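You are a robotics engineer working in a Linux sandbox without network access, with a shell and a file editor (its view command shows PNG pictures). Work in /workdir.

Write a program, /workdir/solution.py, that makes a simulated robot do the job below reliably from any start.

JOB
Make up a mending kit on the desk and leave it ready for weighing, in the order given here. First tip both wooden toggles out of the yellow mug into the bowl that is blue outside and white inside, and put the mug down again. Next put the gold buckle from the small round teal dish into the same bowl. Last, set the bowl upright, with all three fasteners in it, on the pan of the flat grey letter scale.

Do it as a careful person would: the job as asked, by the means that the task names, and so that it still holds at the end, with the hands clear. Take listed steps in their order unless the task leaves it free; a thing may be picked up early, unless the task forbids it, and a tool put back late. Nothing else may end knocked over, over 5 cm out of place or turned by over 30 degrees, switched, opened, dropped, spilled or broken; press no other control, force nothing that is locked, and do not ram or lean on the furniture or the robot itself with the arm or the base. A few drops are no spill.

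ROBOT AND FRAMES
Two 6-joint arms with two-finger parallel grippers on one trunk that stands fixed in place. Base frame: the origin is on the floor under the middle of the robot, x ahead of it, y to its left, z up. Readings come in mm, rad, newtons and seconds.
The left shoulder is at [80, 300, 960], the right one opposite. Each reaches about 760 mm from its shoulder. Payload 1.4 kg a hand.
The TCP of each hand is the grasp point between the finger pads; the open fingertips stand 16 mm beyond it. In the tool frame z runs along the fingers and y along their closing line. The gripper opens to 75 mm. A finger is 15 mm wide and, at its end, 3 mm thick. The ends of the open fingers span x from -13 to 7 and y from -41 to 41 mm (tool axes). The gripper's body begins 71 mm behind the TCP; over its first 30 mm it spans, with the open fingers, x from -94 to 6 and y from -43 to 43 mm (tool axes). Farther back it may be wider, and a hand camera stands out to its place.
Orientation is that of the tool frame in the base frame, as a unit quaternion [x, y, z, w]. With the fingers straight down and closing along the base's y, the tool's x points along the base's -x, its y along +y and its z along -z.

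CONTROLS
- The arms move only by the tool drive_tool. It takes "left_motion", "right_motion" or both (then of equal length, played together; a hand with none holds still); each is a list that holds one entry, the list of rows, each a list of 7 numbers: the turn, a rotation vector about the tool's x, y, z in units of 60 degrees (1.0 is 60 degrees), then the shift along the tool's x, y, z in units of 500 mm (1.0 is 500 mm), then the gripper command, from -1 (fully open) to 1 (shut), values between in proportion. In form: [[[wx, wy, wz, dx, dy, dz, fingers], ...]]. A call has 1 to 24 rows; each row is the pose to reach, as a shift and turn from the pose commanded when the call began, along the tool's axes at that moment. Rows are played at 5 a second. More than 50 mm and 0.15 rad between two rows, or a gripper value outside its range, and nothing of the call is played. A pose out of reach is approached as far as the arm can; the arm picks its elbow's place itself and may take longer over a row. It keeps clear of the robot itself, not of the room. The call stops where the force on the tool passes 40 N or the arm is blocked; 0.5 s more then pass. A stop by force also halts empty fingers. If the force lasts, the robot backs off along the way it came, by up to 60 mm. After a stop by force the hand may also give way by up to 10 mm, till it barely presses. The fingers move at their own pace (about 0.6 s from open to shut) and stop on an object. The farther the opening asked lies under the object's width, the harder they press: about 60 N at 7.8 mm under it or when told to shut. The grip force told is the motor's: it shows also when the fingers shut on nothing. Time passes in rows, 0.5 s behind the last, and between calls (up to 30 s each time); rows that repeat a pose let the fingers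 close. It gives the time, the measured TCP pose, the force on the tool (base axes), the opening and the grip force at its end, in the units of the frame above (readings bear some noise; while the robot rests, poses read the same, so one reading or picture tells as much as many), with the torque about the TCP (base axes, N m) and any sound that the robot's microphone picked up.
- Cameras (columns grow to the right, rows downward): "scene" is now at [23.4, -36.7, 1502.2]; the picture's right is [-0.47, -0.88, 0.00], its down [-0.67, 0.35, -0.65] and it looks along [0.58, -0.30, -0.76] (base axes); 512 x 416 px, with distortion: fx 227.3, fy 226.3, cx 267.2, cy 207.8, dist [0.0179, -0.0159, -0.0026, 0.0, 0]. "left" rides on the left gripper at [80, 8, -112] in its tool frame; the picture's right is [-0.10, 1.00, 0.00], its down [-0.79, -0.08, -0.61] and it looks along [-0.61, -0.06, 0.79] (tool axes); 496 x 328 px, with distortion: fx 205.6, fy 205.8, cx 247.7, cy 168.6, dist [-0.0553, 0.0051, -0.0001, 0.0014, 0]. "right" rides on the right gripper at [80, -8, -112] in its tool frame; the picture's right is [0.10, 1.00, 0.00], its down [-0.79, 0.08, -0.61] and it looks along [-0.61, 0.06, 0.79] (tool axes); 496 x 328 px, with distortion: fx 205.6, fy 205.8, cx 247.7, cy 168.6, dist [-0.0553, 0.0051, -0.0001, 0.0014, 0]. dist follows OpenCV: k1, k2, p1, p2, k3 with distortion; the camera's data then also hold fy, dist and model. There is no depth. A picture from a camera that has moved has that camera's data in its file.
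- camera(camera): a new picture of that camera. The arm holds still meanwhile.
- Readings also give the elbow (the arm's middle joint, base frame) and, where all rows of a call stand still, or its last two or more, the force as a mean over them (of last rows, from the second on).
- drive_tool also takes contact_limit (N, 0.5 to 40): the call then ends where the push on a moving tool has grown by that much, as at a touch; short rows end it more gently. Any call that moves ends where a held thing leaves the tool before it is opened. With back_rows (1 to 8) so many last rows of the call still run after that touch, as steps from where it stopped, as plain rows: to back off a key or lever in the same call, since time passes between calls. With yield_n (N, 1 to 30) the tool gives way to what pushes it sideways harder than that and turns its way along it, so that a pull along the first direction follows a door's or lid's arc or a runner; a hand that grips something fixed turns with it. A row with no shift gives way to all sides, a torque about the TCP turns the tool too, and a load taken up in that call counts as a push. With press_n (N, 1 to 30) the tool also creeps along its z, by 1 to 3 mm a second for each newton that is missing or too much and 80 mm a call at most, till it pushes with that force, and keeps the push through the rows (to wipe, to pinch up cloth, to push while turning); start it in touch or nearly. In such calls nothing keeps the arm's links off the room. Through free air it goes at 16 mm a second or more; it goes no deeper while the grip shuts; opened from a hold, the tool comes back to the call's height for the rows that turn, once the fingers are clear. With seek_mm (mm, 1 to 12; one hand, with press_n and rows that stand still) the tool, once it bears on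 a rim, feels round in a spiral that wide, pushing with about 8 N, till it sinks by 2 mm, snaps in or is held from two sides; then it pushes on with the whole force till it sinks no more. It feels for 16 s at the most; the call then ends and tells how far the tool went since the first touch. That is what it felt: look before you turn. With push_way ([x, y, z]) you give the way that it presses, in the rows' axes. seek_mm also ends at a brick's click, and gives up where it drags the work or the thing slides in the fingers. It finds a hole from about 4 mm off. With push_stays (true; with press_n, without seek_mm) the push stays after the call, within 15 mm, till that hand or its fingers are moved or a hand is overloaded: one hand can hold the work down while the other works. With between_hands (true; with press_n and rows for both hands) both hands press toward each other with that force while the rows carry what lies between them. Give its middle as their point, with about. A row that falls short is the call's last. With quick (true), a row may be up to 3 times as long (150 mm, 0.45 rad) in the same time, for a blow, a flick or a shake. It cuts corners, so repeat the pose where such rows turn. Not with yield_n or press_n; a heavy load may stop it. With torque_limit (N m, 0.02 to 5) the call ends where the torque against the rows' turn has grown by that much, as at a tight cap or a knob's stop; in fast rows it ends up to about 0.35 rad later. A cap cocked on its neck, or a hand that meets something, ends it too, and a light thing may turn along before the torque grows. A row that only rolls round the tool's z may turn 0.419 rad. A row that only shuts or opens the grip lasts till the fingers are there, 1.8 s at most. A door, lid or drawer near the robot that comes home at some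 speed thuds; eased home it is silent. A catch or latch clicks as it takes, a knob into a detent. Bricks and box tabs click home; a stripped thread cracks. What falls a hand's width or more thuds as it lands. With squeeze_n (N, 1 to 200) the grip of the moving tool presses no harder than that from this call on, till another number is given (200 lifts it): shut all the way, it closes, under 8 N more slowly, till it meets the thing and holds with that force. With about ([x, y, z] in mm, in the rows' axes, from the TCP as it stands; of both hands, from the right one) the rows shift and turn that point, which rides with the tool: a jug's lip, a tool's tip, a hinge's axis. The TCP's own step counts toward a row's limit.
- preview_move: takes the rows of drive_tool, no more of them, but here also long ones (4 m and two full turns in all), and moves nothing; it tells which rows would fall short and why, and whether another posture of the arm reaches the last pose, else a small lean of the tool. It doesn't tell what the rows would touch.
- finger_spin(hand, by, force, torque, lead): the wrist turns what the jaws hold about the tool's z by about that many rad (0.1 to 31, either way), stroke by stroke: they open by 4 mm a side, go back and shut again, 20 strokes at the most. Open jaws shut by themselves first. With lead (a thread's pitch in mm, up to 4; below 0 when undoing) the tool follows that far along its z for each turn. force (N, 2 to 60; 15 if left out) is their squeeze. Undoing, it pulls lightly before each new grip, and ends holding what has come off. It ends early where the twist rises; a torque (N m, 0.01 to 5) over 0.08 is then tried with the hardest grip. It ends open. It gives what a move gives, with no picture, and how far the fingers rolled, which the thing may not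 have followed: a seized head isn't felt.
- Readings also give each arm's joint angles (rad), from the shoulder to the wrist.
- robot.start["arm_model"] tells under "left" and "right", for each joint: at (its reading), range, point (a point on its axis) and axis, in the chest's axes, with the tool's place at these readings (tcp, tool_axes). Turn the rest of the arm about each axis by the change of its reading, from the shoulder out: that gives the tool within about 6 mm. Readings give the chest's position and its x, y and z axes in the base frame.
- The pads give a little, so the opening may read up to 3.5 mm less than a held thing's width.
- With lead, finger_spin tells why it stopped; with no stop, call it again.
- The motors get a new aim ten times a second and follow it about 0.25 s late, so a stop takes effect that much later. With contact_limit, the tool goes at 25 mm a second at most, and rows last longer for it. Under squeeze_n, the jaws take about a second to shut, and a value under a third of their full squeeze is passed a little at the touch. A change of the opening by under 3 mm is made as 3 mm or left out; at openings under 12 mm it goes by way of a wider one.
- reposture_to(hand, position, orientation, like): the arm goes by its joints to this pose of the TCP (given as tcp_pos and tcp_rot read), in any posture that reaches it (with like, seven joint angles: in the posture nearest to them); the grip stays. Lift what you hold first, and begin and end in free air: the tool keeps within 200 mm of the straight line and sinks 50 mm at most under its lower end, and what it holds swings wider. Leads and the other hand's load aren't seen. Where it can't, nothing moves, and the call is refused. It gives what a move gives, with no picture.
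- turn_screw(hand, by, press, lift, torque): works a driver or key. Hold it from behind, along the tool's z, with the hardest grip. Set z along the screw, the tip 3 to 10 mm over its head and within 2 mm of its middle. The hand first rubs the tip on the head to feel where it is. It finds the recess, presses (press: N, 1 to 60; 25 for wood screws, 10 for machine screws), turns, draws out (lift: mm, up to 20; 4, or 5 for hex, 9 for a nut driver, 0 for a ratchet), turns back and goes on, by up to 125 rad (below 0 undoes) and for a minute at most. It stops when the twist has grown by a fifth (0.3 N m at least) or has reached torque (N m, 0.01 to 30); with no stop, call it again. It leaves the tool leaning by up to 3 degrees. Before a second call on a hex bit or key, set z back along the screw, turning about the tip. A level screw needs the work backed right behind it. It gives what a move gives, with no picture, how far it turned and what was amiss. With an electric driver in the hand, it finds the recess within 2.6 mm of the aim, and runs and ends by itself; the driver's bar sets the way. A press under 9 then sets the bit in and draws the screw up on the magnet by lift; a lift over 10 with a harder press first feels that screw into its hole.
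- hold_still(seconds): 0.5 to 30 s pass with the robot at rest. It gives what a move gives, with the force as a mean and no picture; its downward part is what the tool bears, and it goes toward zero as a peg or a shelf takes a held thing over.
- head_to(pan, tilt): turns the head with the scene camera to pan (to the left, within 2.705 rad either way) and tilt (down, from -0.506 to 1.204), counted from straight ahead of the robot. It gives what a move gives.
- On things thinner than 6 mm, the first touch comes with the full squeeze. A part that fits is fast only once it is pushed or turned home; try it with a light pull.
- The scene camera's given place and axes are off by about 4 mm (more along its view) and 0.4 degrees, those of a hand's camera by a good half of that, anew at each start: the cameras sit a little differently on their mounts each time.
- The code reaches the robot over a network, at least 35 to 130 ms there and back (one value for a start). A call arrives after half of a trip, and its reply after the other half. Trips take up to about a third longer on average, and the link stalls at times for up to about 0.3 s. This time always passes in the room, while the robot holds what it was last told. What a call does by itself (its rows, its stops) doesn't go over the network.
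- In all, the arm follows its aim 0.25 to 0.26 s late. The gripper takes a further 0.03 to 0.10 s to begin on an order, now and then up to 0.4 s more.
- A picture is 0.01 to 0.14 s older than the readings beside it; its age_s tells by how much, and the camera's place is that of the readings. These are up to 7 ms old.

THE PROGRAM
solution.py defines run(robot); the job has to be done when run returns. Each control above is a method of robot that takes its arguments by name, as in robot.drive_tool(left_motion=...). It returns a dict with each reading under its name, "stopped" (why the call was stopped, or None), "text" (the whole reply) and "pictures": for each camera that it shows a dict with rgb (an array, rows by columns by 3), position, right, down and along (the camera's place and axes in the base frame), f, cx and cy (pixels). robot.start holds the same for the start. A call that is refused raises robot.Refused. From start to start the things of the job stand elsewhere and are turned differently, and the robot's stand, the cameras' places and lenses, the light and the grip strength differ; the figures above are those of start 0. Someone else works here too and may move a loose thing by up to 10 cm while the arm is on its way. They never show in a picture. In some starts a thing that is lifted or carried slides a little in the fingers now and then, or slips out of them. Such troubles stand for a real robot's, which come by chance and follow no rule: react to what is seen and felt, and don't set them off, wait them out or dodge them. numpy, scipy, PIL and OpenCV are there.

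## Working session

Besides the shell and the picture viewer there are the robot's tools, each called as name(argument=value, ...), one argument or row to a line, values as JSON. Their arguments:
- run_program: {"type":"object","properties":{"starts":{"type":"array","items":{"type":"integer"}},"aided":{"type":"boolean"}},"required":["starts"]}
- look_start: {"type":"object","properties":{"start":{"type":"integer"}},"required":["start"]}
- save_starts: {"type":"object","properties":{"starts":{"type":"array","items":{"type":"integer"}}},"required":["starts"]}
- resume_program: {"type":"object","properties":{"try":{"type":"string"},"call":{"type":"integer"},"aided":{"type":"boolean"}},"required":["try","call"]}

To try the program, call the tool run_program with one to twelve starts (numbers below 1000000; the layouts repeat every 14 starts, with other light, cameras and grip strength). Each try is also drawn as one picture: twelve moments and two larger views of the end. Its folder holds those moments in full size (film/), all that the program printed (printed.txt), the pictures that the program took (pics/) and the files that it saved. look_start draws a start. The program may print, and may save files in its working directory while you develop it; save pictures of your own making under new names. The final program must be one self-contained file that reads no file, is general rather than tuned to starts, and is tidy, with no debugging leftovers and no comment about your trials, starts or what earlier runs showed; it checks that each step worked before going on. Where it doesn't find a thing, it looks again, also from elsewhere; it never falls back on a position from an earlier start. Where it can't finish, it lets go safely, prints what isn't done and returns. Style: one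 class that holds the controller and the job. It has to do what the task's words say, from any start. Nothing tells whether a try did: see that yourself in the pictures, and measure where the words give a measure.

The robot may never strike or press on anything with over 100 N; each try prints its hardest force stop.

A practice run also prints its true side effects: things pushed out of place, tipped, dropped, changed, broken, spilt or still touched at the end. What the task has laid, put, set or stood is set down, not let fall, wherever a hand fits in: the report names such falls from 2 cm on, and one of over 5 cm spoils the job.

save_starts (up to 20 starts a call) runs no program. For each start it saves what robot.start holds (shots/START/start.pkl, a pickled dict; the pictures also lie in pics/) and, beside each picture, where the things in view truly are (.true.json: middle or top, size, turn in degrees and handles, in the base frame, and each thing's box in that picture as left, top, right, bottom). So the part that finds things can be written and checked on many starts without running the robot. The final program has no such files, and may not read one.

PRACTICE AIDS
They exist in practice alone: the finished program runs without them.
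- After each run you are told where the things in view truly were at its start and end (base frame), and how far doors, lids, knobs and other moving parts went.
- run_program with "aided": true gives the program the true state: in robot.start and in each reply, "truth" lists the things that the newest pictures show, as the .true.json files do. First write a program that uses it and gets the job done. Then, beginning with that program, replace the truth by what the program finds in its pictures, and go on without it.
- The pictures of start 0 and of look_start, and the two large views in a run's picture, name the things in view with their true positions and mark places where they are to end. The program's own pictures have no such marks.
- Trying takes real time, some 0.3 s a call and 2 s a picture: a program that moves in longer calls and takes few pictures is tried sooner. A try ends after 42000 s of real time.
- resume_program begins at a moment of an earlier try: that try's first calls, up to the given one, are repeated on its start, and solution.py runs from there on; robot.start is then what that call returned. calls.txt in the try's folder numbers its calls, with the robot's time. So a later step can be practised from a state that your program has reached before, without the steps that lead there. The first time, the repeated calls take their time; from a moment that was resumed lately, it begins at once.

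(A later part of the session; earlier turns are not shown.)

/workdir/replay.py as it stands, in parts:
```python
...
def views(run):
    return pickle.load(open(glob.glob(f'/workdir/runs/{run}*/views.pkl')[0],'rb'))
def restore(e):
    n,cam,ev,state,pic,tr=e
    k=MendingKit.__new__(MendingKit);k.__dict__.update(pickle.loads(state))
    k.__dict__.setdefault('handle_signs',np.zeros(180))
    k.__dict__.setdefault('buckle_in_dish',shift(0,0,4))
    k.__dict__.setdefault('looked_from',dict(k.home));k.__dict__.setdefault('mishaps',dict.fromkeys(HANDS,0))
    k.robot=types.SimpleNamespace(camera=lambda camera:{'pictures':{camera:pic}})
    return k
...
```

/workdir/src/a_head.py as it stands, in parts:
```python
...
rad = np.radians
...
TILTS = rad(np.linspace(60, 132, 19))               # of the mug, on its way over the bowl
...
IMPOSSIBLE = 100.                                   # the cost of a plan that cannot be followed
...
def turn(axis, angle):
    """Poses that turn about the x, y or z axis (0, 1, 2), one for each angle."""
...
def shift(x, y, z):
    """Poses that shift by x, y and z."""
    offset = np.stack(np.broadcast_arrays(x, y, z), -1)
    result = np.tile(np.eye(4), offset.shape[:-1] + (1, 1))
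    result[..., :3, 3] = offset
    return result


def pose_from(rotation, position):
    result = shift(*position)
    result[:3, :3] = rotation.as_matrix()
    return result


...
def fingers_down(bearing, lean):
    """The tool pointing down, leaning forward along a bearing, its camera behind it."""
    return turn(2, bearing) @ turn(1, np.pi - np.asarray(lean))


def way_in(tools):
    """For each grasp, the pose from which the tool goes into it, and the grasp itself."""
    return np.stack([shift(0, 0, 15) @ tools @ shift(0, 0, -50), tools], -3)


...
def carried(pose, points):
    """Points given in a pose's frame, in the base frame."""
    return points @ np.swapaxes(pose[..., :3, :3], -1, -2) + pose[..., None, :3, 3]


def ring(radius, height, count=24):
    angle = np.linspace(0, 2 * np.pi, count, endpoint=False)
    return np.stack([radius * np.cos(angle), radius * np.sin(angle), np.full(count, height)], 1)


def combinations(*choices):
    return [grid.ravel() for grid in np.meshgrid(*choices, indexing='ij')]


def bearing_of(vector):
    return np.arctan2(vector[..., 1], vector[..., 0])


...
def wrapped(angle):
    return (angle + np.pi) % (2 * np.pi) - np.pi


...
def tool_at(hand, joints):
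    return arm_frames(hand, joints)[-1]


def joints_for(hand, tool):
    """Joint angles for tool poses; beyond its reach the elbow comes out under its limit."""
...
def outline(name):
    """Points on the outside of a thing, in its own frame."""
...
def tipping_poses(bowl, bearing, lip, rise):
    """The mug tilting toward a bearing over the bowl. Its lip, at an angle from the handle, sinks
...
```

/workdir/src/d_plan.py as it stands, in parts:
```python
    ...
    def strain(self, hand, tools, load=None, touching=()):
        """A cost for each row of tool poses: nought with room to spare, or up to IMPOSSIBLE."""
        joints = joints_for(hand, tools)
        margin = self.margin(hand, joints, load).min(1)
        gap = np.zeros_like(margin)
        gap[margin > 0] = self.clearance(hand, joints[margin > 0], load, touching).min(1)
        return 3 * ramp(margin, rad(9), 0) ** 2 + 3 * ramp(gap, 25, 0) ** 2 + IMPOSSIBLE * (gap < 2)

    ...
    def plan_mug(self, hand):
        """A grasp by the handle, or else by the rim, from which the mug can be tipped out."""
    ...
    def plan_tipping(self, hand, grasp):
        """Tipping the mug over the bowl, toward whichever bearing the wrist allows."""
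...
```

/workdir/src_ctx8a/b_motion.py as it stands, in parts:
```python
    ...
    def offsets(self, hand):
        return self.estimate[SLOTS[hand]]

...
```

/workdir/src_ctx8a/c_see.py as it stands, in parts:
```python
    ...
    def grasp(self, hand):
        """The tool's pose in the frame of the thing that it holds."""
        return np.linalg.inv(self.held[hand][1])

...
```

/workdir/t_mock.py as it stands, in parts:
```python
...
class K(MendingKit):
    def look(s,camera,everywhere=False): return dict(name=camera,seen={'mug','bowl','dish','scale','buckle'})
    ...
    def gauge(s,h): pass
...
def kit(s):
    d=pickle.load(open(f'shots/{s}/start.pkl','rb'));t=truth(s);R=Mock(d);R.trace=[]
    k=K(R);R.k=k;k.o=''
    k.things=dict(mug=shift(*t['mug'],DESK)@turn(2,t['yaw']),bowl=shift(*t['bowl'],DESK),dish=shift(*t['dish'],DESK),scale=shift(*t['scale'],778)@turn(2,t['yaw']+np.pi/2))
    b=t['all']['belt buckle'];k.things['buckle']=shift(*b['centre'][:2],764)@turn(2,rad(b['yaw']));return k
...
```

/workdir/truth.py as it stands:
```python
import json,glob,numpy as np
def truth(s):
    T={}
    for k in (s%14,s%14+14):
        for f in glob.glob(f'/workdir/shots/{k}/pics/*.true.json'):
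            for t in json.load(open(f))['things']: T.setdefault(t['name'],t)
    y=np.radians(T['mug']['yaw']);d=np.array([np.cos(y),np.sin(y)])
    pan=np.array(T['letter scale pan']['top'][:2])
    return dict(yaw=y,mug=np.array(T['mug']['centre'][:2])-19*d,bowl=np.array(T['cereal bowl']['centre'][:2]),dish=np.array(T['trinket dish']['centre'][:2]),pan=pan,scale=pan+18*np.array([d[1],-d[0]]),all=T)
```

```bash
cd /workdir; cat t_mock.py; cat t_rim.py
```

```text
# kinematic dry run: perfect robot, perfect sight; checks planning code paths
import sys,pickle,time,numpy as np,cv2,types
exec(''.join(open(f'src/{f}.py').read() for f in('a_head','b_motion','c_see','d_plan','e_job')))
from truth import truth
np.set_printoptions(precision=0,suppress=True,linewidth=200)
class Mock:
    Refused=type('Refused',(Exception,),{})
    def __init__(s,d): s.start=d;s.r={k:v for k,v in d.items() if k!='pictures'};s.n=0;s.rows=0;s.worst=1e9
    def reposture_to(s,**kw): return s.r
    def drive_tool(s,**kw):
        for h in HANDS:
            if h+'_motion' in kw:
                rows=np.array(kw[h+'_motion'][0]);assert 1<=len(rows)<=24
                T0=pose_from(Rotation.from_quat(s.r[h+'_tcp_rot']),s.r[h+'_tcp_pos']) if not hasattr(s,h) else getattr(s,h)
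                for r in rows:
                    T=T0@pose_from(Rotation.from_rotvec(r[:3]*rad(60)),r[3:6]*500);q=joints_for(h,T)
                    q=q+s.k.sag(h,q,s.k.held[h]); s.trace.append((h,q,s.k.held[h]))
                setattr(s,h,T);T=tool_at(h,q);s.r=dict(s.r);s.r[h+'_tcp_pos']=T[:3,3];s.r[h+'_tcp_rot']=Rotation.from_matrix(T[:3,:3]).as_quat()
                s.r[h+'_gripper_width']=max((1-rows[-1,6])*37.5,13);s.n+=1;s.rows+=len(rows)
        s.r['stopped']=None;s.r['text']='';return s.r
class K(MendingKit):
    def look(s,camera,everywhere=False): return dict(name=camera,seen={'mug','bowl','dish','scale','buckle'})
    def find_buckle(s,v): return True
    def gauge(s,h): pass
    def touch_down(s,h): s.slide(h,shift(0,0,-7)@s.aimed_tool(h))
    def plan_upending(s,h):
        c,t=MendingKit.plan_upending(s,h);c2,t2=s.plan_laying(h);L=lambda t:np.degrees(np.arccos(-t[...,2,2])).round();s.o+=f' (grasp {np.degrees(np.arcsin(-s.tool(h)[2,0])):.0f} up {c:.0f} {L(t)} z{t[0,2,3]-760:.0f} lay {L(t2)})';return c,t
    def plan_leaning(s,h):
        c,t=MendingKit.plan_leaning(s,h);s.o+=' <lean %.1f tilt %.0f>'%(c,np.degrees(np.arccos((t[0]@s.held[h][1])[2,2])));return c,t
    def close_in(s,h,n,p):
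        t=MendingKit.close_in(s,h,n,p)
        if s.held[h] and s.held[h][0]=='mug':
            m=t@s.held[h][1];s.o+=' {tip cost %.1f lipz %.0f way %.0f}'%(p(h)[0],carried(m[-1],ring(39,95))[:,2].min()-760,np.linalg.norm((m[0]-s.things['mug'])[:2,3]))
        return t
    def bowl_contents(s,v): return 2,True
    def pick_up(s,n,p):
        h=MendingKit.pick_up(s,n,p);s.o+=f' {n}:{h}';return h
    def travel(s,h,g):
        s.robot.trace.clear();MendingKit.travel(s,h,g)
        tr=s.robot.trace;gap=min(s.clearance(h,q,l) for h,q,l in tr[3:]) if len(tr)>3 else 99;m=min(s.margin(h,q,l) for h,q,l in tr)
        top=max([(tool_at(h,q)@l[1])[2,3] for h,q,l in tr if l]+[0])
        s.o+=f' [{gap:.0f},{np.degrees(m):.0f}'+(f',z{top-760:.0f},n{len(tr)}' if top else '')+']'
def kit(s):
    d=pickle.load(open(f'shots/{s}/start.pkl','rb'));t=truth(s);R=Mock(d);R.trace=[]
    k=K(R);R.k=k;k.o=''
    k.things=dict(mug=shift(*t['mug'],DESK)@turn(2,t['yaw']),bowl=shift(*t['bowl'],DESK),dish=shift(*t['dish'],DESK),scale=shift(*t['scale'],778)@turn(2,t['yaw']+np.pi/2))
    b=t['all']['belt buckle'];k.things['buckle']=shift(*b['centre'][:2],764)@turn(2,rad(b['yaw']));return k
if __name__=='__main__':
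  for s in range(14):
    k=kit(s);t0=time.time();k.run();print(s,k.o,k.robot.n,k.robot.rows,f'{time.time()-t0:.1f}s')
from t_mock import *
for s in range(14):
    k=kit(s);k.at_work={'right'} if s not in(4,) else {'left'}
    h=k.choose(k.plan_buckle);c,t=k.plan_buckle(h);g=np.linalg.solve(k.things['buckle'],t[-1])
    lay,lt=k.plan_laying(h);P=[lt[0]]
    for x in lt[1:]:P+=straight_line(P[-1],x,3,1)
    P=np.array(P);half=np.abs(g[:2,1])@BUCKLE_SIZE/2
    f=FINGER_BALLS+(0,half,0,0);f=np.vstack([f,(f[0]+f[1])/2,(f[1]+f[3])/2]);f=np.vstack([f,f*(1,-1,1,1)])
    bk=carried(np.linalg.inv(g),np.array([(x,y,2) for x in(-16,16) for y in(-12,12)],float))
    prof=np.array([np.interp(np.linspace(0,6,60),range(7),WALLS['bowl'][:,i]) for i in(0,1)]).T
    def gap(pts,r):
        w=carried(np.linalg.inv(k.things['bowl'])@P,pts);rz=np.stack([np.hypot(w[...,0],w[...,1]),w[...,2]],-1)
        return (np.linalg.norm(rz[...,None,:]-prof[35:],axis=-1).min(-1)-r).min()
    print(s,h,'cost %.1f'%(c-lay),'lean %.0f'%np.degrees(np.arcsin(-t[-1][2,0])),'width',round(2*half),'lay %.1f'%lay,np.degrees(np.arccos(-lt[:,2,2])).round(),'gaps finger %.0f buckle %.0f body %.0f'%(gap(f[:,:3],f[:,3]),gap(bk,2),k.clearance(h,joints_for(h,P),None,['bowl','desk']).min()))
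```

View /workdir/runs/033_start181/film.png

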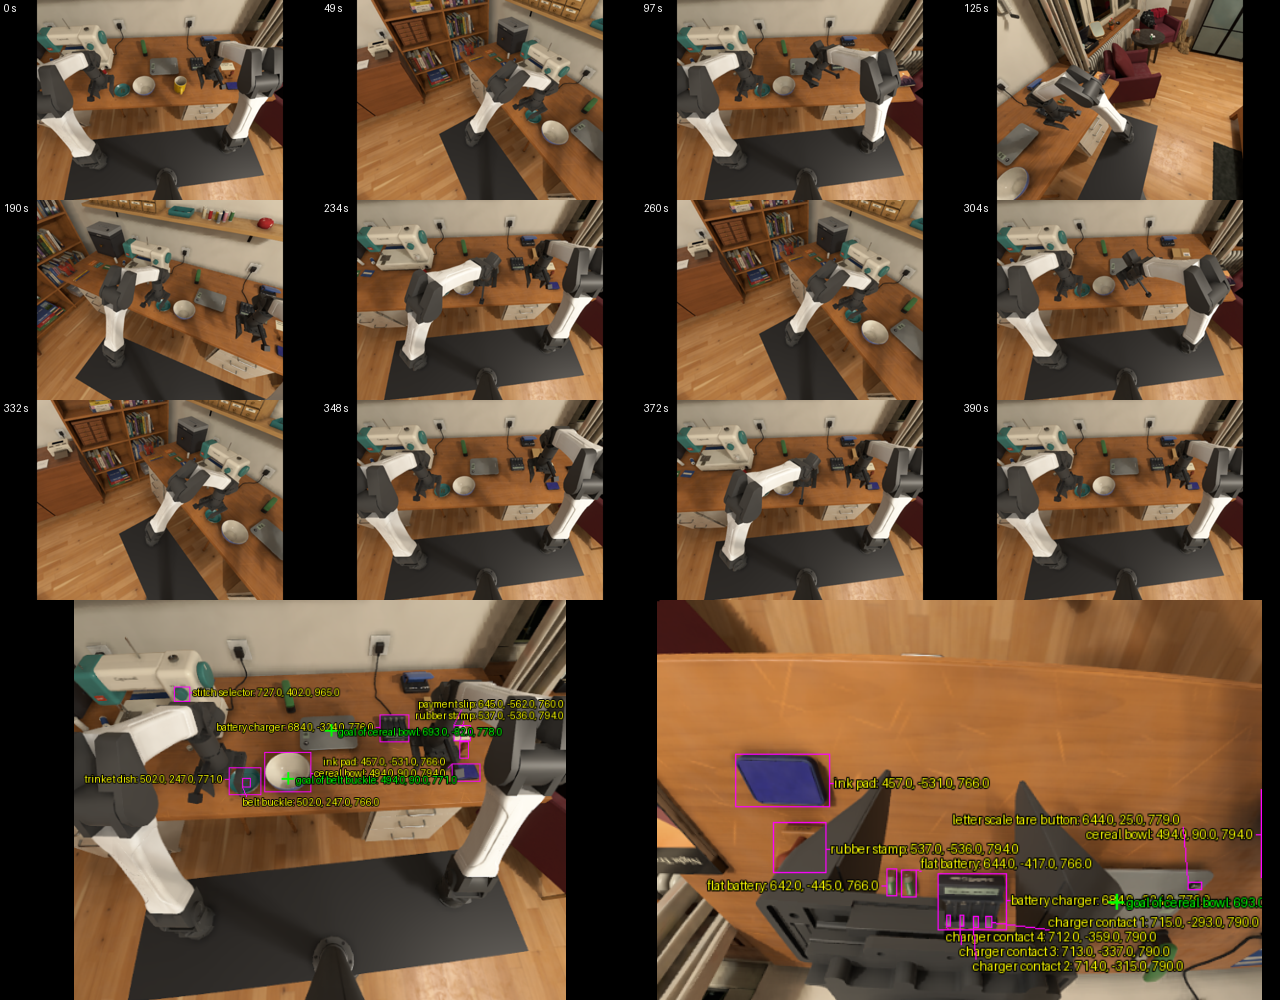

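```bash
cd /workdir
cat > t_tmp.py <<'E'
from replay import *
L=pickle.load(open('runs/033_start181/log.pkl','rb'))
V=views('033_start181')
e=[e for e in V if e[0]==20][0];k=restore(e)
print({n:p[:3,3].round() for n,p in k.things.items()})
for i in (18,19,20,21,22):
    n,kw,o=L[i-1]
    T={t['name']:t for t in o.get('truth') or []}
    print(i,n,o.get('clock'),o.get('left_tcp_pos'),T.get('mug',{}).get('centre'),T.get('mug',{}).get('tilt'))
n,kw,o=L[20]
T0=k.sent['left']
for r in np.array(kw['left_motion'][0]):
    T=T0@pose_from(Rotation.from_rotvec(r[:3]*rad(60)),r[3:6]*500)
    M=T@k.held['left'][1]
    print(T[:3,3].round(),(M@shift(0,0,45))[:3,3].round(),np.degrees(np.arccos(M[2,2])).round(),np.degrees(bearing_of(M[:,2])).round(),'low',carried(M,outline('mug'))[:,2].min().round()-760)
print(o['text'][:1500])
E
python t_tmp.py
```

```text
{'bowl': array([491.,  90., 760.]), 'dish': array([500., 246., 760.]), 'mug': array([ 478., -150.,  760.]), 'scale': array([695., -64., 778.]), 'buckle': array([500., 246., 764.])}
18 camera None None [462.0, -148.0, 828.0] 0
19 drive_tool 25.9 [414.9, -161.7, 880.5] [458.0, -153.0, 840.0] 28
20 camera None None [458.0, -153.0, 840.0] 28
21 drive_tool 29.5 [439.7, -33.1, 964.5] [188.0, -54.0, 100.0] 8
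22 drive_tool 30.7 [439.7, -33.1, 964.5] [191.0, -60.0, 93.0] 0
[ 425. -169.  911.] [ 481. -163.  870.] 32.0 55.0 low 51.0
[ 425. -169.  911.] [ 481. -163.  870.] 32.0 55.0 low 51.0
[ 430. -152.  922.] [ 483. -146.  879.] 35.0 56.0 low 60.0
[ 435. -137.  928.] [ 485. -129.  882.] 39.0 57.0 low 63.0
[ 440. -123.  930.] [ 488. -114.  881.] 42.0 59.0 low 62.0
[ 442. -106.  936.] [487. -97. 884.] 45.0 60.0 low 65.0
[443. -90. 941.] [484. -80. 888.] 48.0 61.0 low 69.0
[442. -73. 947.] [481. -63. 891.] 51.0 63.0 low 73.0
[442. -57. 953.] [477. -47. 895.] 54.0 65.0 low 77.0
[440. -41. 964.] [471. -32. 904.] 57.0 66.0 low 87.0
[437. -26. 971.] [465. -17. 908.] 60.0 69.0 low 92.0
[434. -11. 977.] [458.  -2. 913.] 63.0 71.0 low 98.0
[434. -11. 977.] [458.  -2. 913.] 63.0 71.0 low 98.0
[436. -12. 972.] [461.  -4. 909.] 63.0 71.0 low 94.0
[436. -12. 972.] [461.  -4. 909.] 63.0 71.0 low 94.0
clock: 29.5
left_tcp_pos: [439.7, -33.1, 964.5]
left_tcp_rot: [-0.455, 0.877, -0.144, 0.049]
left_wrist_force: [0.3, 0.1, 0.2]
left_wrist_torque: [0.01, -0.01, 0.01]
left_gripper_width: 0.0
left_grasp_force: 41.8
left_joint angles: [0.618, 0.649, 0.0, 1.077, 1.114, 1.527, 1.585]
left_elbow: [205.9, 196.2, 1170.0]
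right_tcp_pos: [396.6, -302.0, 884.1]
right_tcp_rot: [0.0, 1.0, 0.001, 0.0]
right_wrist_force: [-1.2, 0.6, 0.1]
right_wrist_torque: [0.02, 0.0, -0.01]
right_gripper_width: 74.9
right_grasp_force: 0.0
right_joint angles: [-0.005, 0.466, 0.0, 1.632, 1.045, 1.569, -0.005]
right_elbow: [199.1, -301.0, 1195.9]
left joints allow a turn about the tool's z of: [3.665, -0.349]
chest position: [0.0, 0.0, 960.0]
chest axes: [[1.0, 0.0, 0.0], [0.0, 1.0, 0.0], [0.0, 0.0, 1.0]]
head pan, tilt: [-0.112, 1.086]
heard: thud
stopped in row 11 (left hand): the held thing left the tool; the commanded pose is now the measured one
```

```bash
cd /workdir && cp -r src src_ctx9a && python t_mock.py 2>&1 | grep -v "stands on" | sed 's/ buckle:.*\] / ... /' | cut -c1-250
cat > t_tmp.py <<'E'
from truth import truth
import numpy as np
for s in range(14):
    t=truth(s);b=np.array(t['bowl']);m=np.array(t['mug']);u=(m-b)/np.linalg.norm(m-b);n=np.array([-u[1],u[0]])
    o=f"{s} bowl {b.round()} mug {m.round()} d {np.linalg.norm(m-b):.0f} yaw {np.degrees(t['yaw']):.0f} dir {np.degrees(np.arctan2(u[1],u[0])):.0f}:"
    for k,v in t['all'].items():
        c=np.array(v.get('centre') or v.get('top'))
        if np.linalg.norm(c[:2]-(b+m)/2)<300 and not any(w in k for w in('mug','bowl','buckle','toggle','button','pan','contact')):o+=f" {k}({(c[:2]-b)@u:.0f},{(c[:2]-b)@n:.0f},h{v.get('size',[0,0,0])[2]:.0f})"
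    print(o)
E
python t_tmp.py
```

```text
0  [22,25] [28,24] mug:right <lean 0.3 tilt 37> [15,23,z48,n12] [14,21,z104,n12] {tip cost 2.3 lipz 60 way 88} [13,21,z108,n17] [21,23] [24,22] [37,18] ... 89 462 1.5s
1  [22,18] [24,18] mug:right <lean 0.1 tilt 39> [14,19,z49,n12] [15,16,z105,n10] {tip cost 3.3 lipz 60 way 73} [12,16,z106,n18] [17,16] [27,16] [26,14] ... 94 470 2.1s
2  [22,21] [25,21] mug:right <lean 0.2 tilt 39> [14,21,z50,n14] [15,15,z105,n14] {tip cost 3.6 lipz 60 way 112} [13,15,z101,n19] [17,19] [33,15] [38,15] ... 96 509 2.1s
3  [21,27] [25,15] mug:right <lean 0.2 tilt 39> [17,18,z49,n14] [10,6,z101,n17] {tip cost 3.7 lipz 60 way 99} [21,6,z100,n24] [16,11] [36,11] [32,17] ... 92 516 2.0s
4  [22,6] [23,8] mug:left <lean 3.0 tilt 26> [14,5,z38,n9] [13,5,z103,n21] {tip cost 6.8 lipz 128 way 238} [17,15,z112,n26] [26,19] [25,8] [40,8] ... 93 514 2.1s
5  [22,16] [26,16] mug:right <lean 0.1 tilt 38> [14,14,z50,n13] [15,10,z105,n12] {tip cost 2.6 lipz 60 way 92} [13,10,z106,n18] [21,18] [24,18] [23,15] ... 93 466 1.4s
6  [50,7] [26,7] mug:left <lean 3.3 tilt 21> [13,7,z32,n8] [16,7,z110,n12] {tip cost 3.0 lipz 60 way 91} [12,9,z105,n16] [20,10] [22,10] [35,9] ... 96 493 2.0s
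7  [59,8] [32,8] mug:right <lean 2.2 tilt 28> [13,7,z38,n11] [16,7,z105,n14] {tip cost 3.4 lipz 60 way 118} [12,11,z100,n18] [20,11] [35,11] [38,15] ... 101 512 2.0s
8  [22,19] [25,19] mug:right <lean 0.2 tilt 39> [14,20,z50,n13] [16,14,z108,n10] {tip cost 2.9 lipz 60 way 54} [13,14,z106,n19] [17,16] [28,16] [32,16] ... 94 475 1.9s
9  [21,7] [23,7] mug:right <lean 0.5 tilt 38> [14,5,z49,n12] [16,5,z105,n10] {tip cost 2.5 lipz 60 way 68} [12,11,z105,n17] [17,12] [25,12] [32,10] ... 95 488 1.3s
10  [25,22] [27,6] mug:right <lean 0.3 tilt 37> [17,9,z47,n14] [9,16,z101,n17] {tip cost 4.0 lipz 60 way 128} [20,8,z106,n26] [19,6] [21,13] [40,7] ... 92 548 2.4s
11  [22,20] [27,20] mug:right <lean 0.3 tilt 37> [14,18,z48,n11] [15,18,z105,n12] {tip cost 2.8 lipz 60 way 98} [13,22,z108,n17] [20,20] [24,20] [18,17] ... 89 451 1.8s
12  [59,8] [32,8] mug:right <lean 0.1 tilt 38> [14,8,z49,n10] [15,8,z105,n10] {tip cost 3.7 lipz 77 way 52} [12,12,z110,n15] [16,6] [36,6] [37,17] ... 95 469 1.6s
13  [45,13] [29,13] mug:left <lean 2.8 tilt 24> [14,7,z74,n11] [15,7,z105,n14] {tip cost 2.9 lipz 60 way 117} [12,14,z100,n17] [17,9] [25,9] [34,19] ... 95 512 2.3s
0 bowl [ 438. -146.] mug [ 579. -296.] d 206 yaw -142 dir -47: trinket dish(-193,31,h22)
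1 bowl [460. -95.] mug [ 614. -190.] d 181 yaw -138 dir -32: letter scale(143,228,h18)
2 bowl [411. -40.] mug [ 596. -192.] d 239 yaw -140 dir -39: trinket dish(-154,73,h22) letter scale(180,223,h18)
3 bowl [505. -16.] mug [ 561. -209.] d 201 yaw -177 dir -74:
4 bowl [490. 250.] mug [669. 281.] d 181 yaw -89 dir 10: letter scale(114,222,h18)
5 bowl [ 472. -142.] mug [ 637. -278.] d 213 yaw -140 dir -40: trinket dish(-180,72,h22)
6 bowl [488.  23.] mug [ 526. -137.] d 165 yaw 179 dir -77:
7 bowl [461.   7.] mug [ 668. -118.] d 242 yaw -129 dir -31: trinket dish(-155,51,h22)
8 bowl [ 473. -112.] mug [ 607. -200.] d 160 yaw -139 dir -33: letter scale(121,228,h18)
9 bowl [514. -92.] mug [ 658. -162.] d 160 yaw -128 dir -26: letter scale(106,225,h18)
10 bowl [433. -18.] mug [ 456. -204.] d 188 yaw -175 dir -83:
11 bowl [ 457. -132.] mug [ 613. -272.] d 210 yaw -139 dir -42: trinket dish(-187,50,h22)
12 bowl [561. -23.] mug [ 675. -143.] d 166 yaw -130 dir -47:
13 bowl [494.  90.] mug [ 480. -152.] d 242 yaw 177 dir -93: trinket dish(-157,-1,h22) letter scale(142,209,h18)
```

```bash
cd /workdir && cat t_loss.py | head -30; python t_loss.py 2>&1 | cut -c1-260 | tail -40; diff src_ctx8a/e_job.py src/e_job.py; diff src_ctx8a/d_plan.py src/d_plan.py | head -40
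```

```text
from replay import *
N = {'mug': 'mug', 'bowl': 'cereal bowl', 'buckle': 'belt buckle'}
np.set_printoptions(precision=0,suppress=True,linewidth=200)
for run in sys.argv[1:]:
  for f in sorted(glob.glob(f'runs/{run}*/log.pkl')):
    L=pickle.load(open(f,'rb'))
    for i,(n,kw,r) in enumerate(L):
        if 'left the tool' in (r.get('stopped') or ''):
            h='left' if 'left_motion' in kw else 'right';print(f.split('/')[1],i+1,r['stopped'][:18])
            j=i-1
            while L[j][0]!='drive_tool' or L[j][2][h+'_grasp_force']>10:j-=1
            for m in range(j+1,i+1):
                n2,kw2,r2=L[m]
                if n2!='drive_tool':continue
                T=pose_from(Rotation.from_quat(r2[h+'_tcp_rot']),r2[h+'_tcp_pos'])
                if m==j+1:name=min((t for t in r2['truth'] if t['name'] in N.values()),key=lambda t:np.linalg.norm(T[:3,3]-t['centre']))['name']
                t={x['name']:x for x in r2['truth']}.get(name)
                print('  ',m+1,name,len(kw2[h+'_motion'][0]),'t',r2['clock'],'tcp',T[:3,3],'lean %.0f'%np.degrees(np.arccos(-T[2,2])),'w',r2[h+'_gripper_width'],'g',r2[h+'_grasp_force'],t and (np.linalg.solve(T,np.r_[t['centre'],1])[:3]),t and t['centre'][2],t and t['tilt'])
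44a45,50
>     def go_by(self, hand, plan):
>         """Take a hand to a plan's pose, unless that is impossible."""
>         cost, tools = plan(hand)
>         if cost < IMPOSSIBLE:
>             self.travel(hand, tools[0])
> 
256c262,263
<         self.slide(hand, shift(0, 0, RIMS['bowl'][1] + 10 - LIFT) @ self.aimed_tool(hand), pause=0)
---
>         self.go_by(hand, self.plan_leaning)
>         self.look('scene')
266,268c273
<         cost, tools = self.plan_upending(hand)
<         if cost < IMPOSSIBLE:
<             self.travel(hand, tools[0])
---
>         self.go_by(hand, self.plan_upending)
109a110,120
>     def plan_leaning(self, hand):
>         """The lifted mug is turned toward tipping where it is, low over the desk."""
>         first = self.plan_tipping(hand, self.grasp(hand))[1][0]
>         tools = tool_at(hand, np.linspace(self.joints(hand), joints_for(hand, first), 20))
>         middles = tools @ self.held[hand][1] @ shift(0, 0, 60)
>         upright = middles[:, 2, 2]
>         tools = (shift(*(middles[0] - middles)[:, :3, 3].T) @ shift(0, 0, 55 * (1 - upright))
>                  @ tools)[:, None]
>         return cheapest(self.strain(hand, tools, self.held[hand])
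>                         + 20 * np.abs(upright - np.cos(rad(38))), tools)
> 
121c132,133
<         return cheapest(self.strain(hand, tools[:, ::3], load, ['bowl']) + rise / 25
---
>         way = np.linalg.norm((tools[:, 0] @ load[1] - self.things['mug'])[:, :2, 3], axis=1)
>         return cheapest(self.strain(hand, tools[:, ::3], load, ['bowl']) + rise / 25 + way / 140
135c147
<         cost = (0.3 * twist(hand, tools) + 0.7 * (quarter % 2) + 3 * (lean + rad(20)) ** 2
---
>         cost = (0.3 * twist(hand, tools) + 0.4 * (quarter % 2) + 6 * (lean + rad(20))
162,173c174,184
<         aside, first, last, height, side = (choice[:, None] for choice in combinations(
<             rad(np.arange(-90, 91, 15)), rad([42, 52, 62, 72]), rad([28, 38, 48]), (104., 120.),
<             rad([-60, -30, 0, 30, 60])))
<         heights = np.array([0, 0, 0.5, 1]) * (BOWL_FLOOR + 15 - height) + height
<         tools = (shift(*bowl) @ turn(2, bearing_of(bowl - ARM_BASE[hand]) + aside)
<                  @ shift(np.array([0, -10, 8, 12]), 0, heights)
<                  @ fingers_down(0, np.array([0, 0, 0.5, 1]) * (last - first) + first)
<                  @ shift(0, 0, -FINGER_TIP))
<         beside = bearing_of(self.things['buckle'][:3, 3] - bowl) + side[:, 0]
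<         tools[:, 0] = shift(105 * np.cos(beside), 105 * np.sin(beside), 0) @ tools[:, 0]
<         liking = 4 * np.cos(first) + 3 * np.cos(last) + 0.3 * aside ** 2 + height / 50 + side ** 2
<         return cheapest(self.strain(hand, tools, None, ['bowl', 'desk']) + liking[:, 0], tools)
---
>         aside, side, first, less, last = (choice[:, None] for choice in combinations(
>             rad(np.arange(-90, 91, 15)), rad(np.arange(-60, 61, 20)), rad([42, 52, 62, 70]),
>             rad([10, 18]), rad([28, 38])))
>         out, ahead, heights = np.array(LAYING).T
>         side_bearing = bearing_of(self.things['buckle'][:3, 3] - bowl) + side
```

```bash
cd /workdir && cat > t_tmp.py <<'E'
from replay import *
import replay
np.set_printoptions(precision=1,suppress=True,linewidth=200)
V=views('033_start186')
for n in (24,60):
    e=[e for e in V if e[0]==n][0];k=restore(e)
    for st in (0,1):
        if st:k.gauge('left')
        g=k.grasp('left')
        for top in (132,124,116):
            replay.TILTS=rad(np.linspace(60,top,19))
            c,t=k.plan_tipping('left',g);m=t@k.held['left'][1]
            print(n,'lean %.0f'%np.degrees(np.arccos(-g[2,2])),top,'cost %.1f'%c,'lip z %.0f'%(carried(m[-1],ring(39,95))[:,2].min()-760),'bearing %.0f'%np.degrees(bearing_of(m[0][:,2])),np.degrees(joints_for('left',t[[0,-1]])).round().tolist())
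for n in (13,48,80):
    e=[e for e in V if e[0]==n][0];k=restore(e);k.look(e[1])
    replay.TILTS=rad(np.linspace(60,132,19))
    c,t=k.plan_mug('left');print(n,c,k.things['mug'][:2,3],np.degrees(joints_for('left',t)).round(),np.degrees(k.offsets('left')))
E
python t_tmp.py; python replay.py 033_start186:1,12,13,20
```

```text
24 lean 54 132 cost 6.4 lip z 128 bearing 90 [[-5.0, 24.0, 98.0, 45.0, 6.0, -88.0], [16.0, 49.0, 92.0, 56.0, 79.0, -61.0]]
24 lean 54 124 cost 5.2 lip z 128 bearing 100 [[-7.0, 24.0, 98.0, 44.0, 3.0, -99.0], [14.0, 33.0, 117.0, 6.0, 70.0, -102.0]]
24 lean 54 116 cost 4.7 lip z 111 bearing 100 [[-7.0, 24.0, 98.0, 44.0, 3.0, -99.0], [13.0, 32.0, 116.0, 12.0, 62.0, -98.0]]
24 lean 38 132 cost 108.1 lip z 60 bearing 180 [[-16.0, 29.0, 99.0, 32.0, -24.0, -169.0], [-20.0, 76.0, 123.0, -118.0, -38.0, -150.0]]
24 lean 38 124 cost 107.7 lip z 60 bearing -160 [[-13.0, 32.0, 88.0, 41.0, -12.0, 151.0], [-23.0, 60.0, 130.0, -95.0, -43.0, 178.0]]
24 lean 38 116 cost 5.2 lip z 128 bearing -120 [[-13.0, 45.0, 66.0, 62.0, -21.0, 111.0], [-26.0, 48.0, 90.0, 24.0, -77.0, 110.0]]
60 lean 54 132 cost 6.5 lip z 128 bearing 90 [[-6.0, 24.0, 98.0, 45.0, 6.0, -88.0], [15.0, 48.0, 94.0, 53.0, 79.0, -64.0]]
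60 lean 54 124 cost 5.2 lip z 128 bearing 100 [[-7.0, 24.0, 98.0, 44.0, 3.0, -100.0], [13.0, 33.0, 118.0, 4.0, 69.0, -104.0]]
60 lean 54 116 cost 4.7 lip z 111 bearing 100 [[-7.0, 24.0, 98.0, 44.0, 3.0, -100.0], [12.0, 32.0, 116.0, 11.0, 61.0, -99.0]]
60 lean 42 132 cost 108.0 lip z 60 bearing -180 [[-17.0, 32.0, 93.0, 39.0, -25.0, -173.0], [-22.0, 73.0, 125.0, -113.0, -41.0, -153.0]]
60 lean 42 124 cost 6.0 lip z 128 bearing 100 [[-3.0, 31.0, 88.0, 57.0, 18.0, -102.0], [15.0, 53.0, 87.0, 72.0, 81.0, -57.0]]
60 lean 42 116 cost 4.7 lip z 111 bearing -110 [[-12.0, 50.0, 55.0, 72.0, -18.0, 100.0], [-26.0, 66.0, 56.0, 77.0, -73.0, 71.0]]
13 8.482025722007677 [684.5 288.9] [[ 9. 47. 74. 10. 26. 21.]
 [ 7. 59. 61. 10. 25. 20.]] [ 2.   0.5  0.1 -3.9  2.  -2. ]
48 8.7821478487215 [700.5 286. ] [[ 6. 45. 79.  4. 13.  9.]
 [ 4. 58. 65.  4. 12.  9.]] [ 1.5  1.3 -1.2 -3.4  1.7 -2.1]
80 100.0 [705.1 285.6] [[ -13.   82.   14.  121.  -30. -145.]
 [ -11.   85.   14.  117.  -32. -144.]] [ 1.5  1.2 -1.6 -2.4  2.4  0.5]
033_start186 1 {'scale', 'dish', 'mug', 'bowl'}
033_start186 12 {'scale', 'dish', 'mug', 'bowl'}
033_start186 13 {'mug'}
033_start186 20 {'mug'}
```

View /workdir/v/a.png

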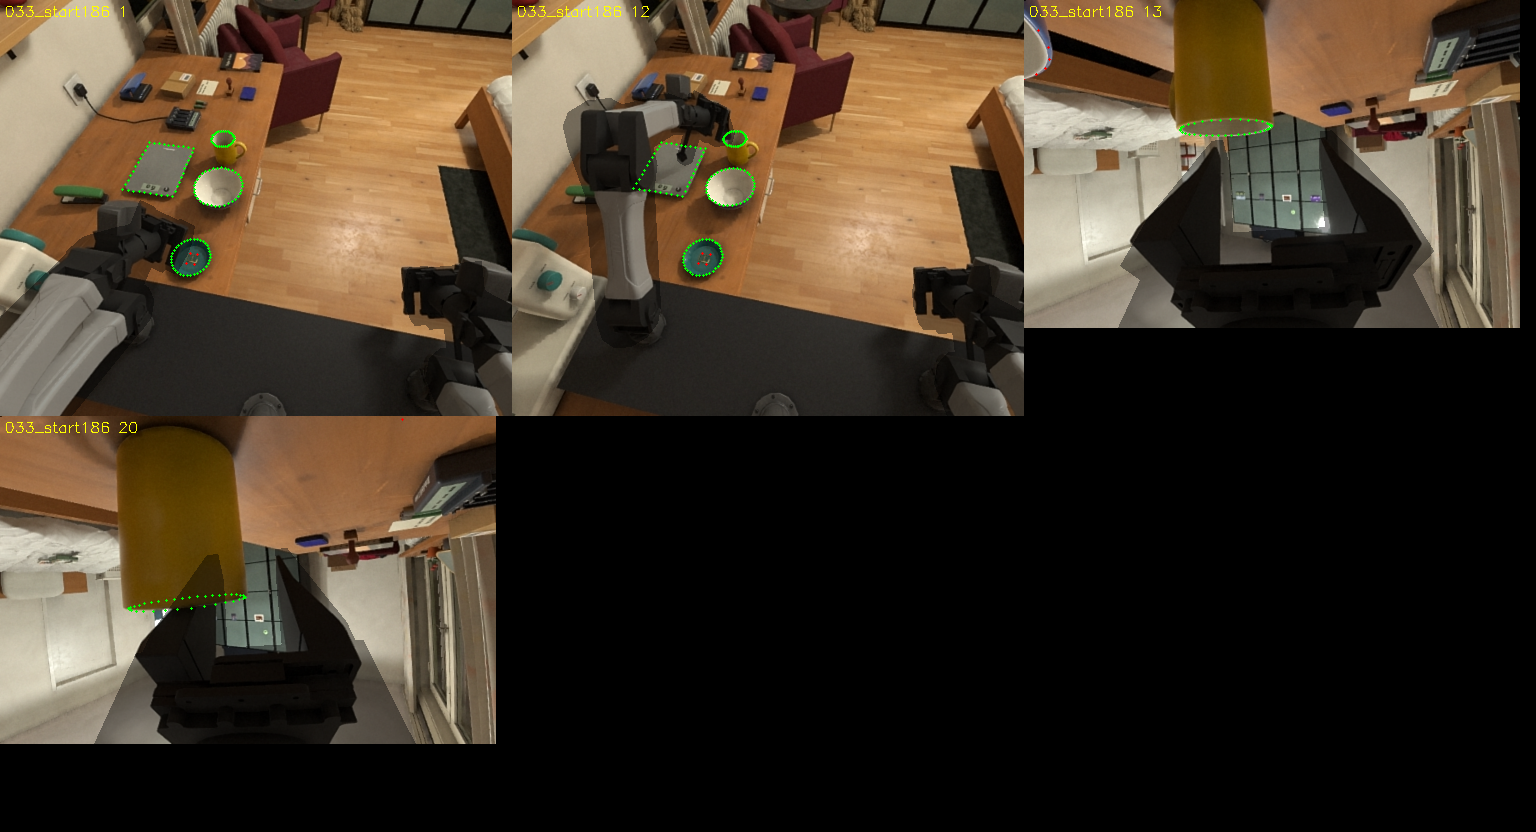

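```bash
cd /workdir && cat > t_tmp.py <<'E'
from t_mock import *
import t_mock
def plan(self,hand,grasp,lips,rises):
        bearing, lip, rise = combinations(rad(np.arange(0, 360, 10)), rad(lips),rises)
        l0=lip
        lip = wrapped(lip + bearing_of(grasp[:, 2]))
        ways = np.array([bearing, lip, rise])[..., None]
        tools = tipping_poses(self.things['bowl'], *ways) @ grasp
        load = 'mug', np.linalg.inv(grasp)
        joints = joints_for(hand, tools[:, ::3])
        standing = joints_for(hand, self.things['mug'] @ grasp)
        halfway = tool_at(hand, (joints[:, 0] + standing) / 2) @ load[1]
        way = np.linalg.norm((tools[:, 0] @ load[1] - self.things['mug'])[:, :2, 3], axis=1)
        st=self.strain(hand, tools[:, ::3], load, ['bowl'])
        c=(st + rise / 25 + way / 140
                        + 0.3 * np.linalg.norm(joints[:, 0] - standing, axis=1)
                        + 0.3 * (np.diff(joints, axis=1) ** 2).sum((1, 2))
                        + IMPOSSIBLE * (halfway[:, 2, 2] < np.cos(TILTS[0]))
                        + IMPOSSIBLE * (np.abs(lip) < rad(60)))
        i=c.argmin()
        return 'c %.1f st %.1f b %.0f lip %.0f rise %.0f n %d'%(c[i],st[i],np.degrees(bearing[i]),np.degrees(l0[i]),rise[i],(c<100).sum()) if c[i]<100 else '-'
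k=kit(4)
for spot,side in((150,1),(135,1),(180,1)):
  for lean in (35,40,45,50):
    g=turn(2,rad(spot))@shift(37.5,0,82)@fingers_down(-side*np.pi/2,rad(lean))
    print(spot,lean,'grasp %.1f'%k.strain('left',way_in(k.things['mug']@g)[None],None,['mug'])[0])
    for top in(132,124):
        t_mock.TILTS=rad(np.linspace(60,top,19))
        print('    ',top,plan(k,'left',g,np.arange(-30,31,15),np.arange(0,69,17.)),' | ',plan(k,'left',g,np.arange(-90,91,15),np.arange(0,69,17.)))
E
python t_tmp.py
```

```text
150 35 grasp 106.0
     132 -  |  -
     124 -  |  -
150 40 grasp 2.0
     132 -  |  -
     124 c 7.3 st 2.0 b 100 lip 0 rise 68 n 2  |  c 7.3 st 2.0 b 100 lip 0 rise 68 n 2
150 45 grasp 0.0
     132 -  |  -
     124 c 4.9 st 0.6 b 240 lip 0 rise 68 n 6  |  c 4.9 st 0.6 b 240 lip 0 rise 68 n 6
150 50 grasp 0.0
     132 c 6.5 st 1.2 b 100 lip 0 rise 68 n 3  |  c 6.5 st 1.2 b 100 lip 0 rise 68 n 3
     124 c 4.4 st 0.0 b 240 lip 0 rise 68 n 12  |  c 4.4 st 0.0 b 240 lip 0 rise 68 n 12
135 35 grasp 106.0
     132 -  |  -
     124 -  |  -
135 40 grasp 106.0
     132 -  |  -
     124 -  |  -
135 45 grasp 106.0
     132 -  |  -
     124 -  |  -
135 50 grasp 1.7
     132 -  |  -
     124 c 7.5 st 2.1 b 90 lip 30 rise 68 n 2  |  c 7.5 st 2.1 b 90 lip 30 rise 68 n 2
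180 35 grasp 0.0
     132 -  |  -
     124 -  |  -
180 40 grasp 0.0
     132 -  |  -
     124 c 7.2 st 2.0 b 100 lip 0 rise 68 n 2  |  c 7.2 st 2.0 b 100 lip 0 rise 68 n 2
180 45 grasp 1.0
     132 -  |  -
     124 c 5.0 st 0.6 b 240 lip 0 rise 68 n 10  |  c 5.0 st 0.6 b 240 lip 0 rise 68 n 10
180 50 grasp 103.0
     132 c 6.4 st 1.2 b 100 lip 0 rise 68 n 5  |  c 6.4 st 1.2 b 100 lip 0 rise 68 n 5
     124 c 4.5 st 0.6 b 250 lip -15 rise 51 n 20  |  c 4.5 st 0.6 b 250 lip -15 rise 51 n 20
```

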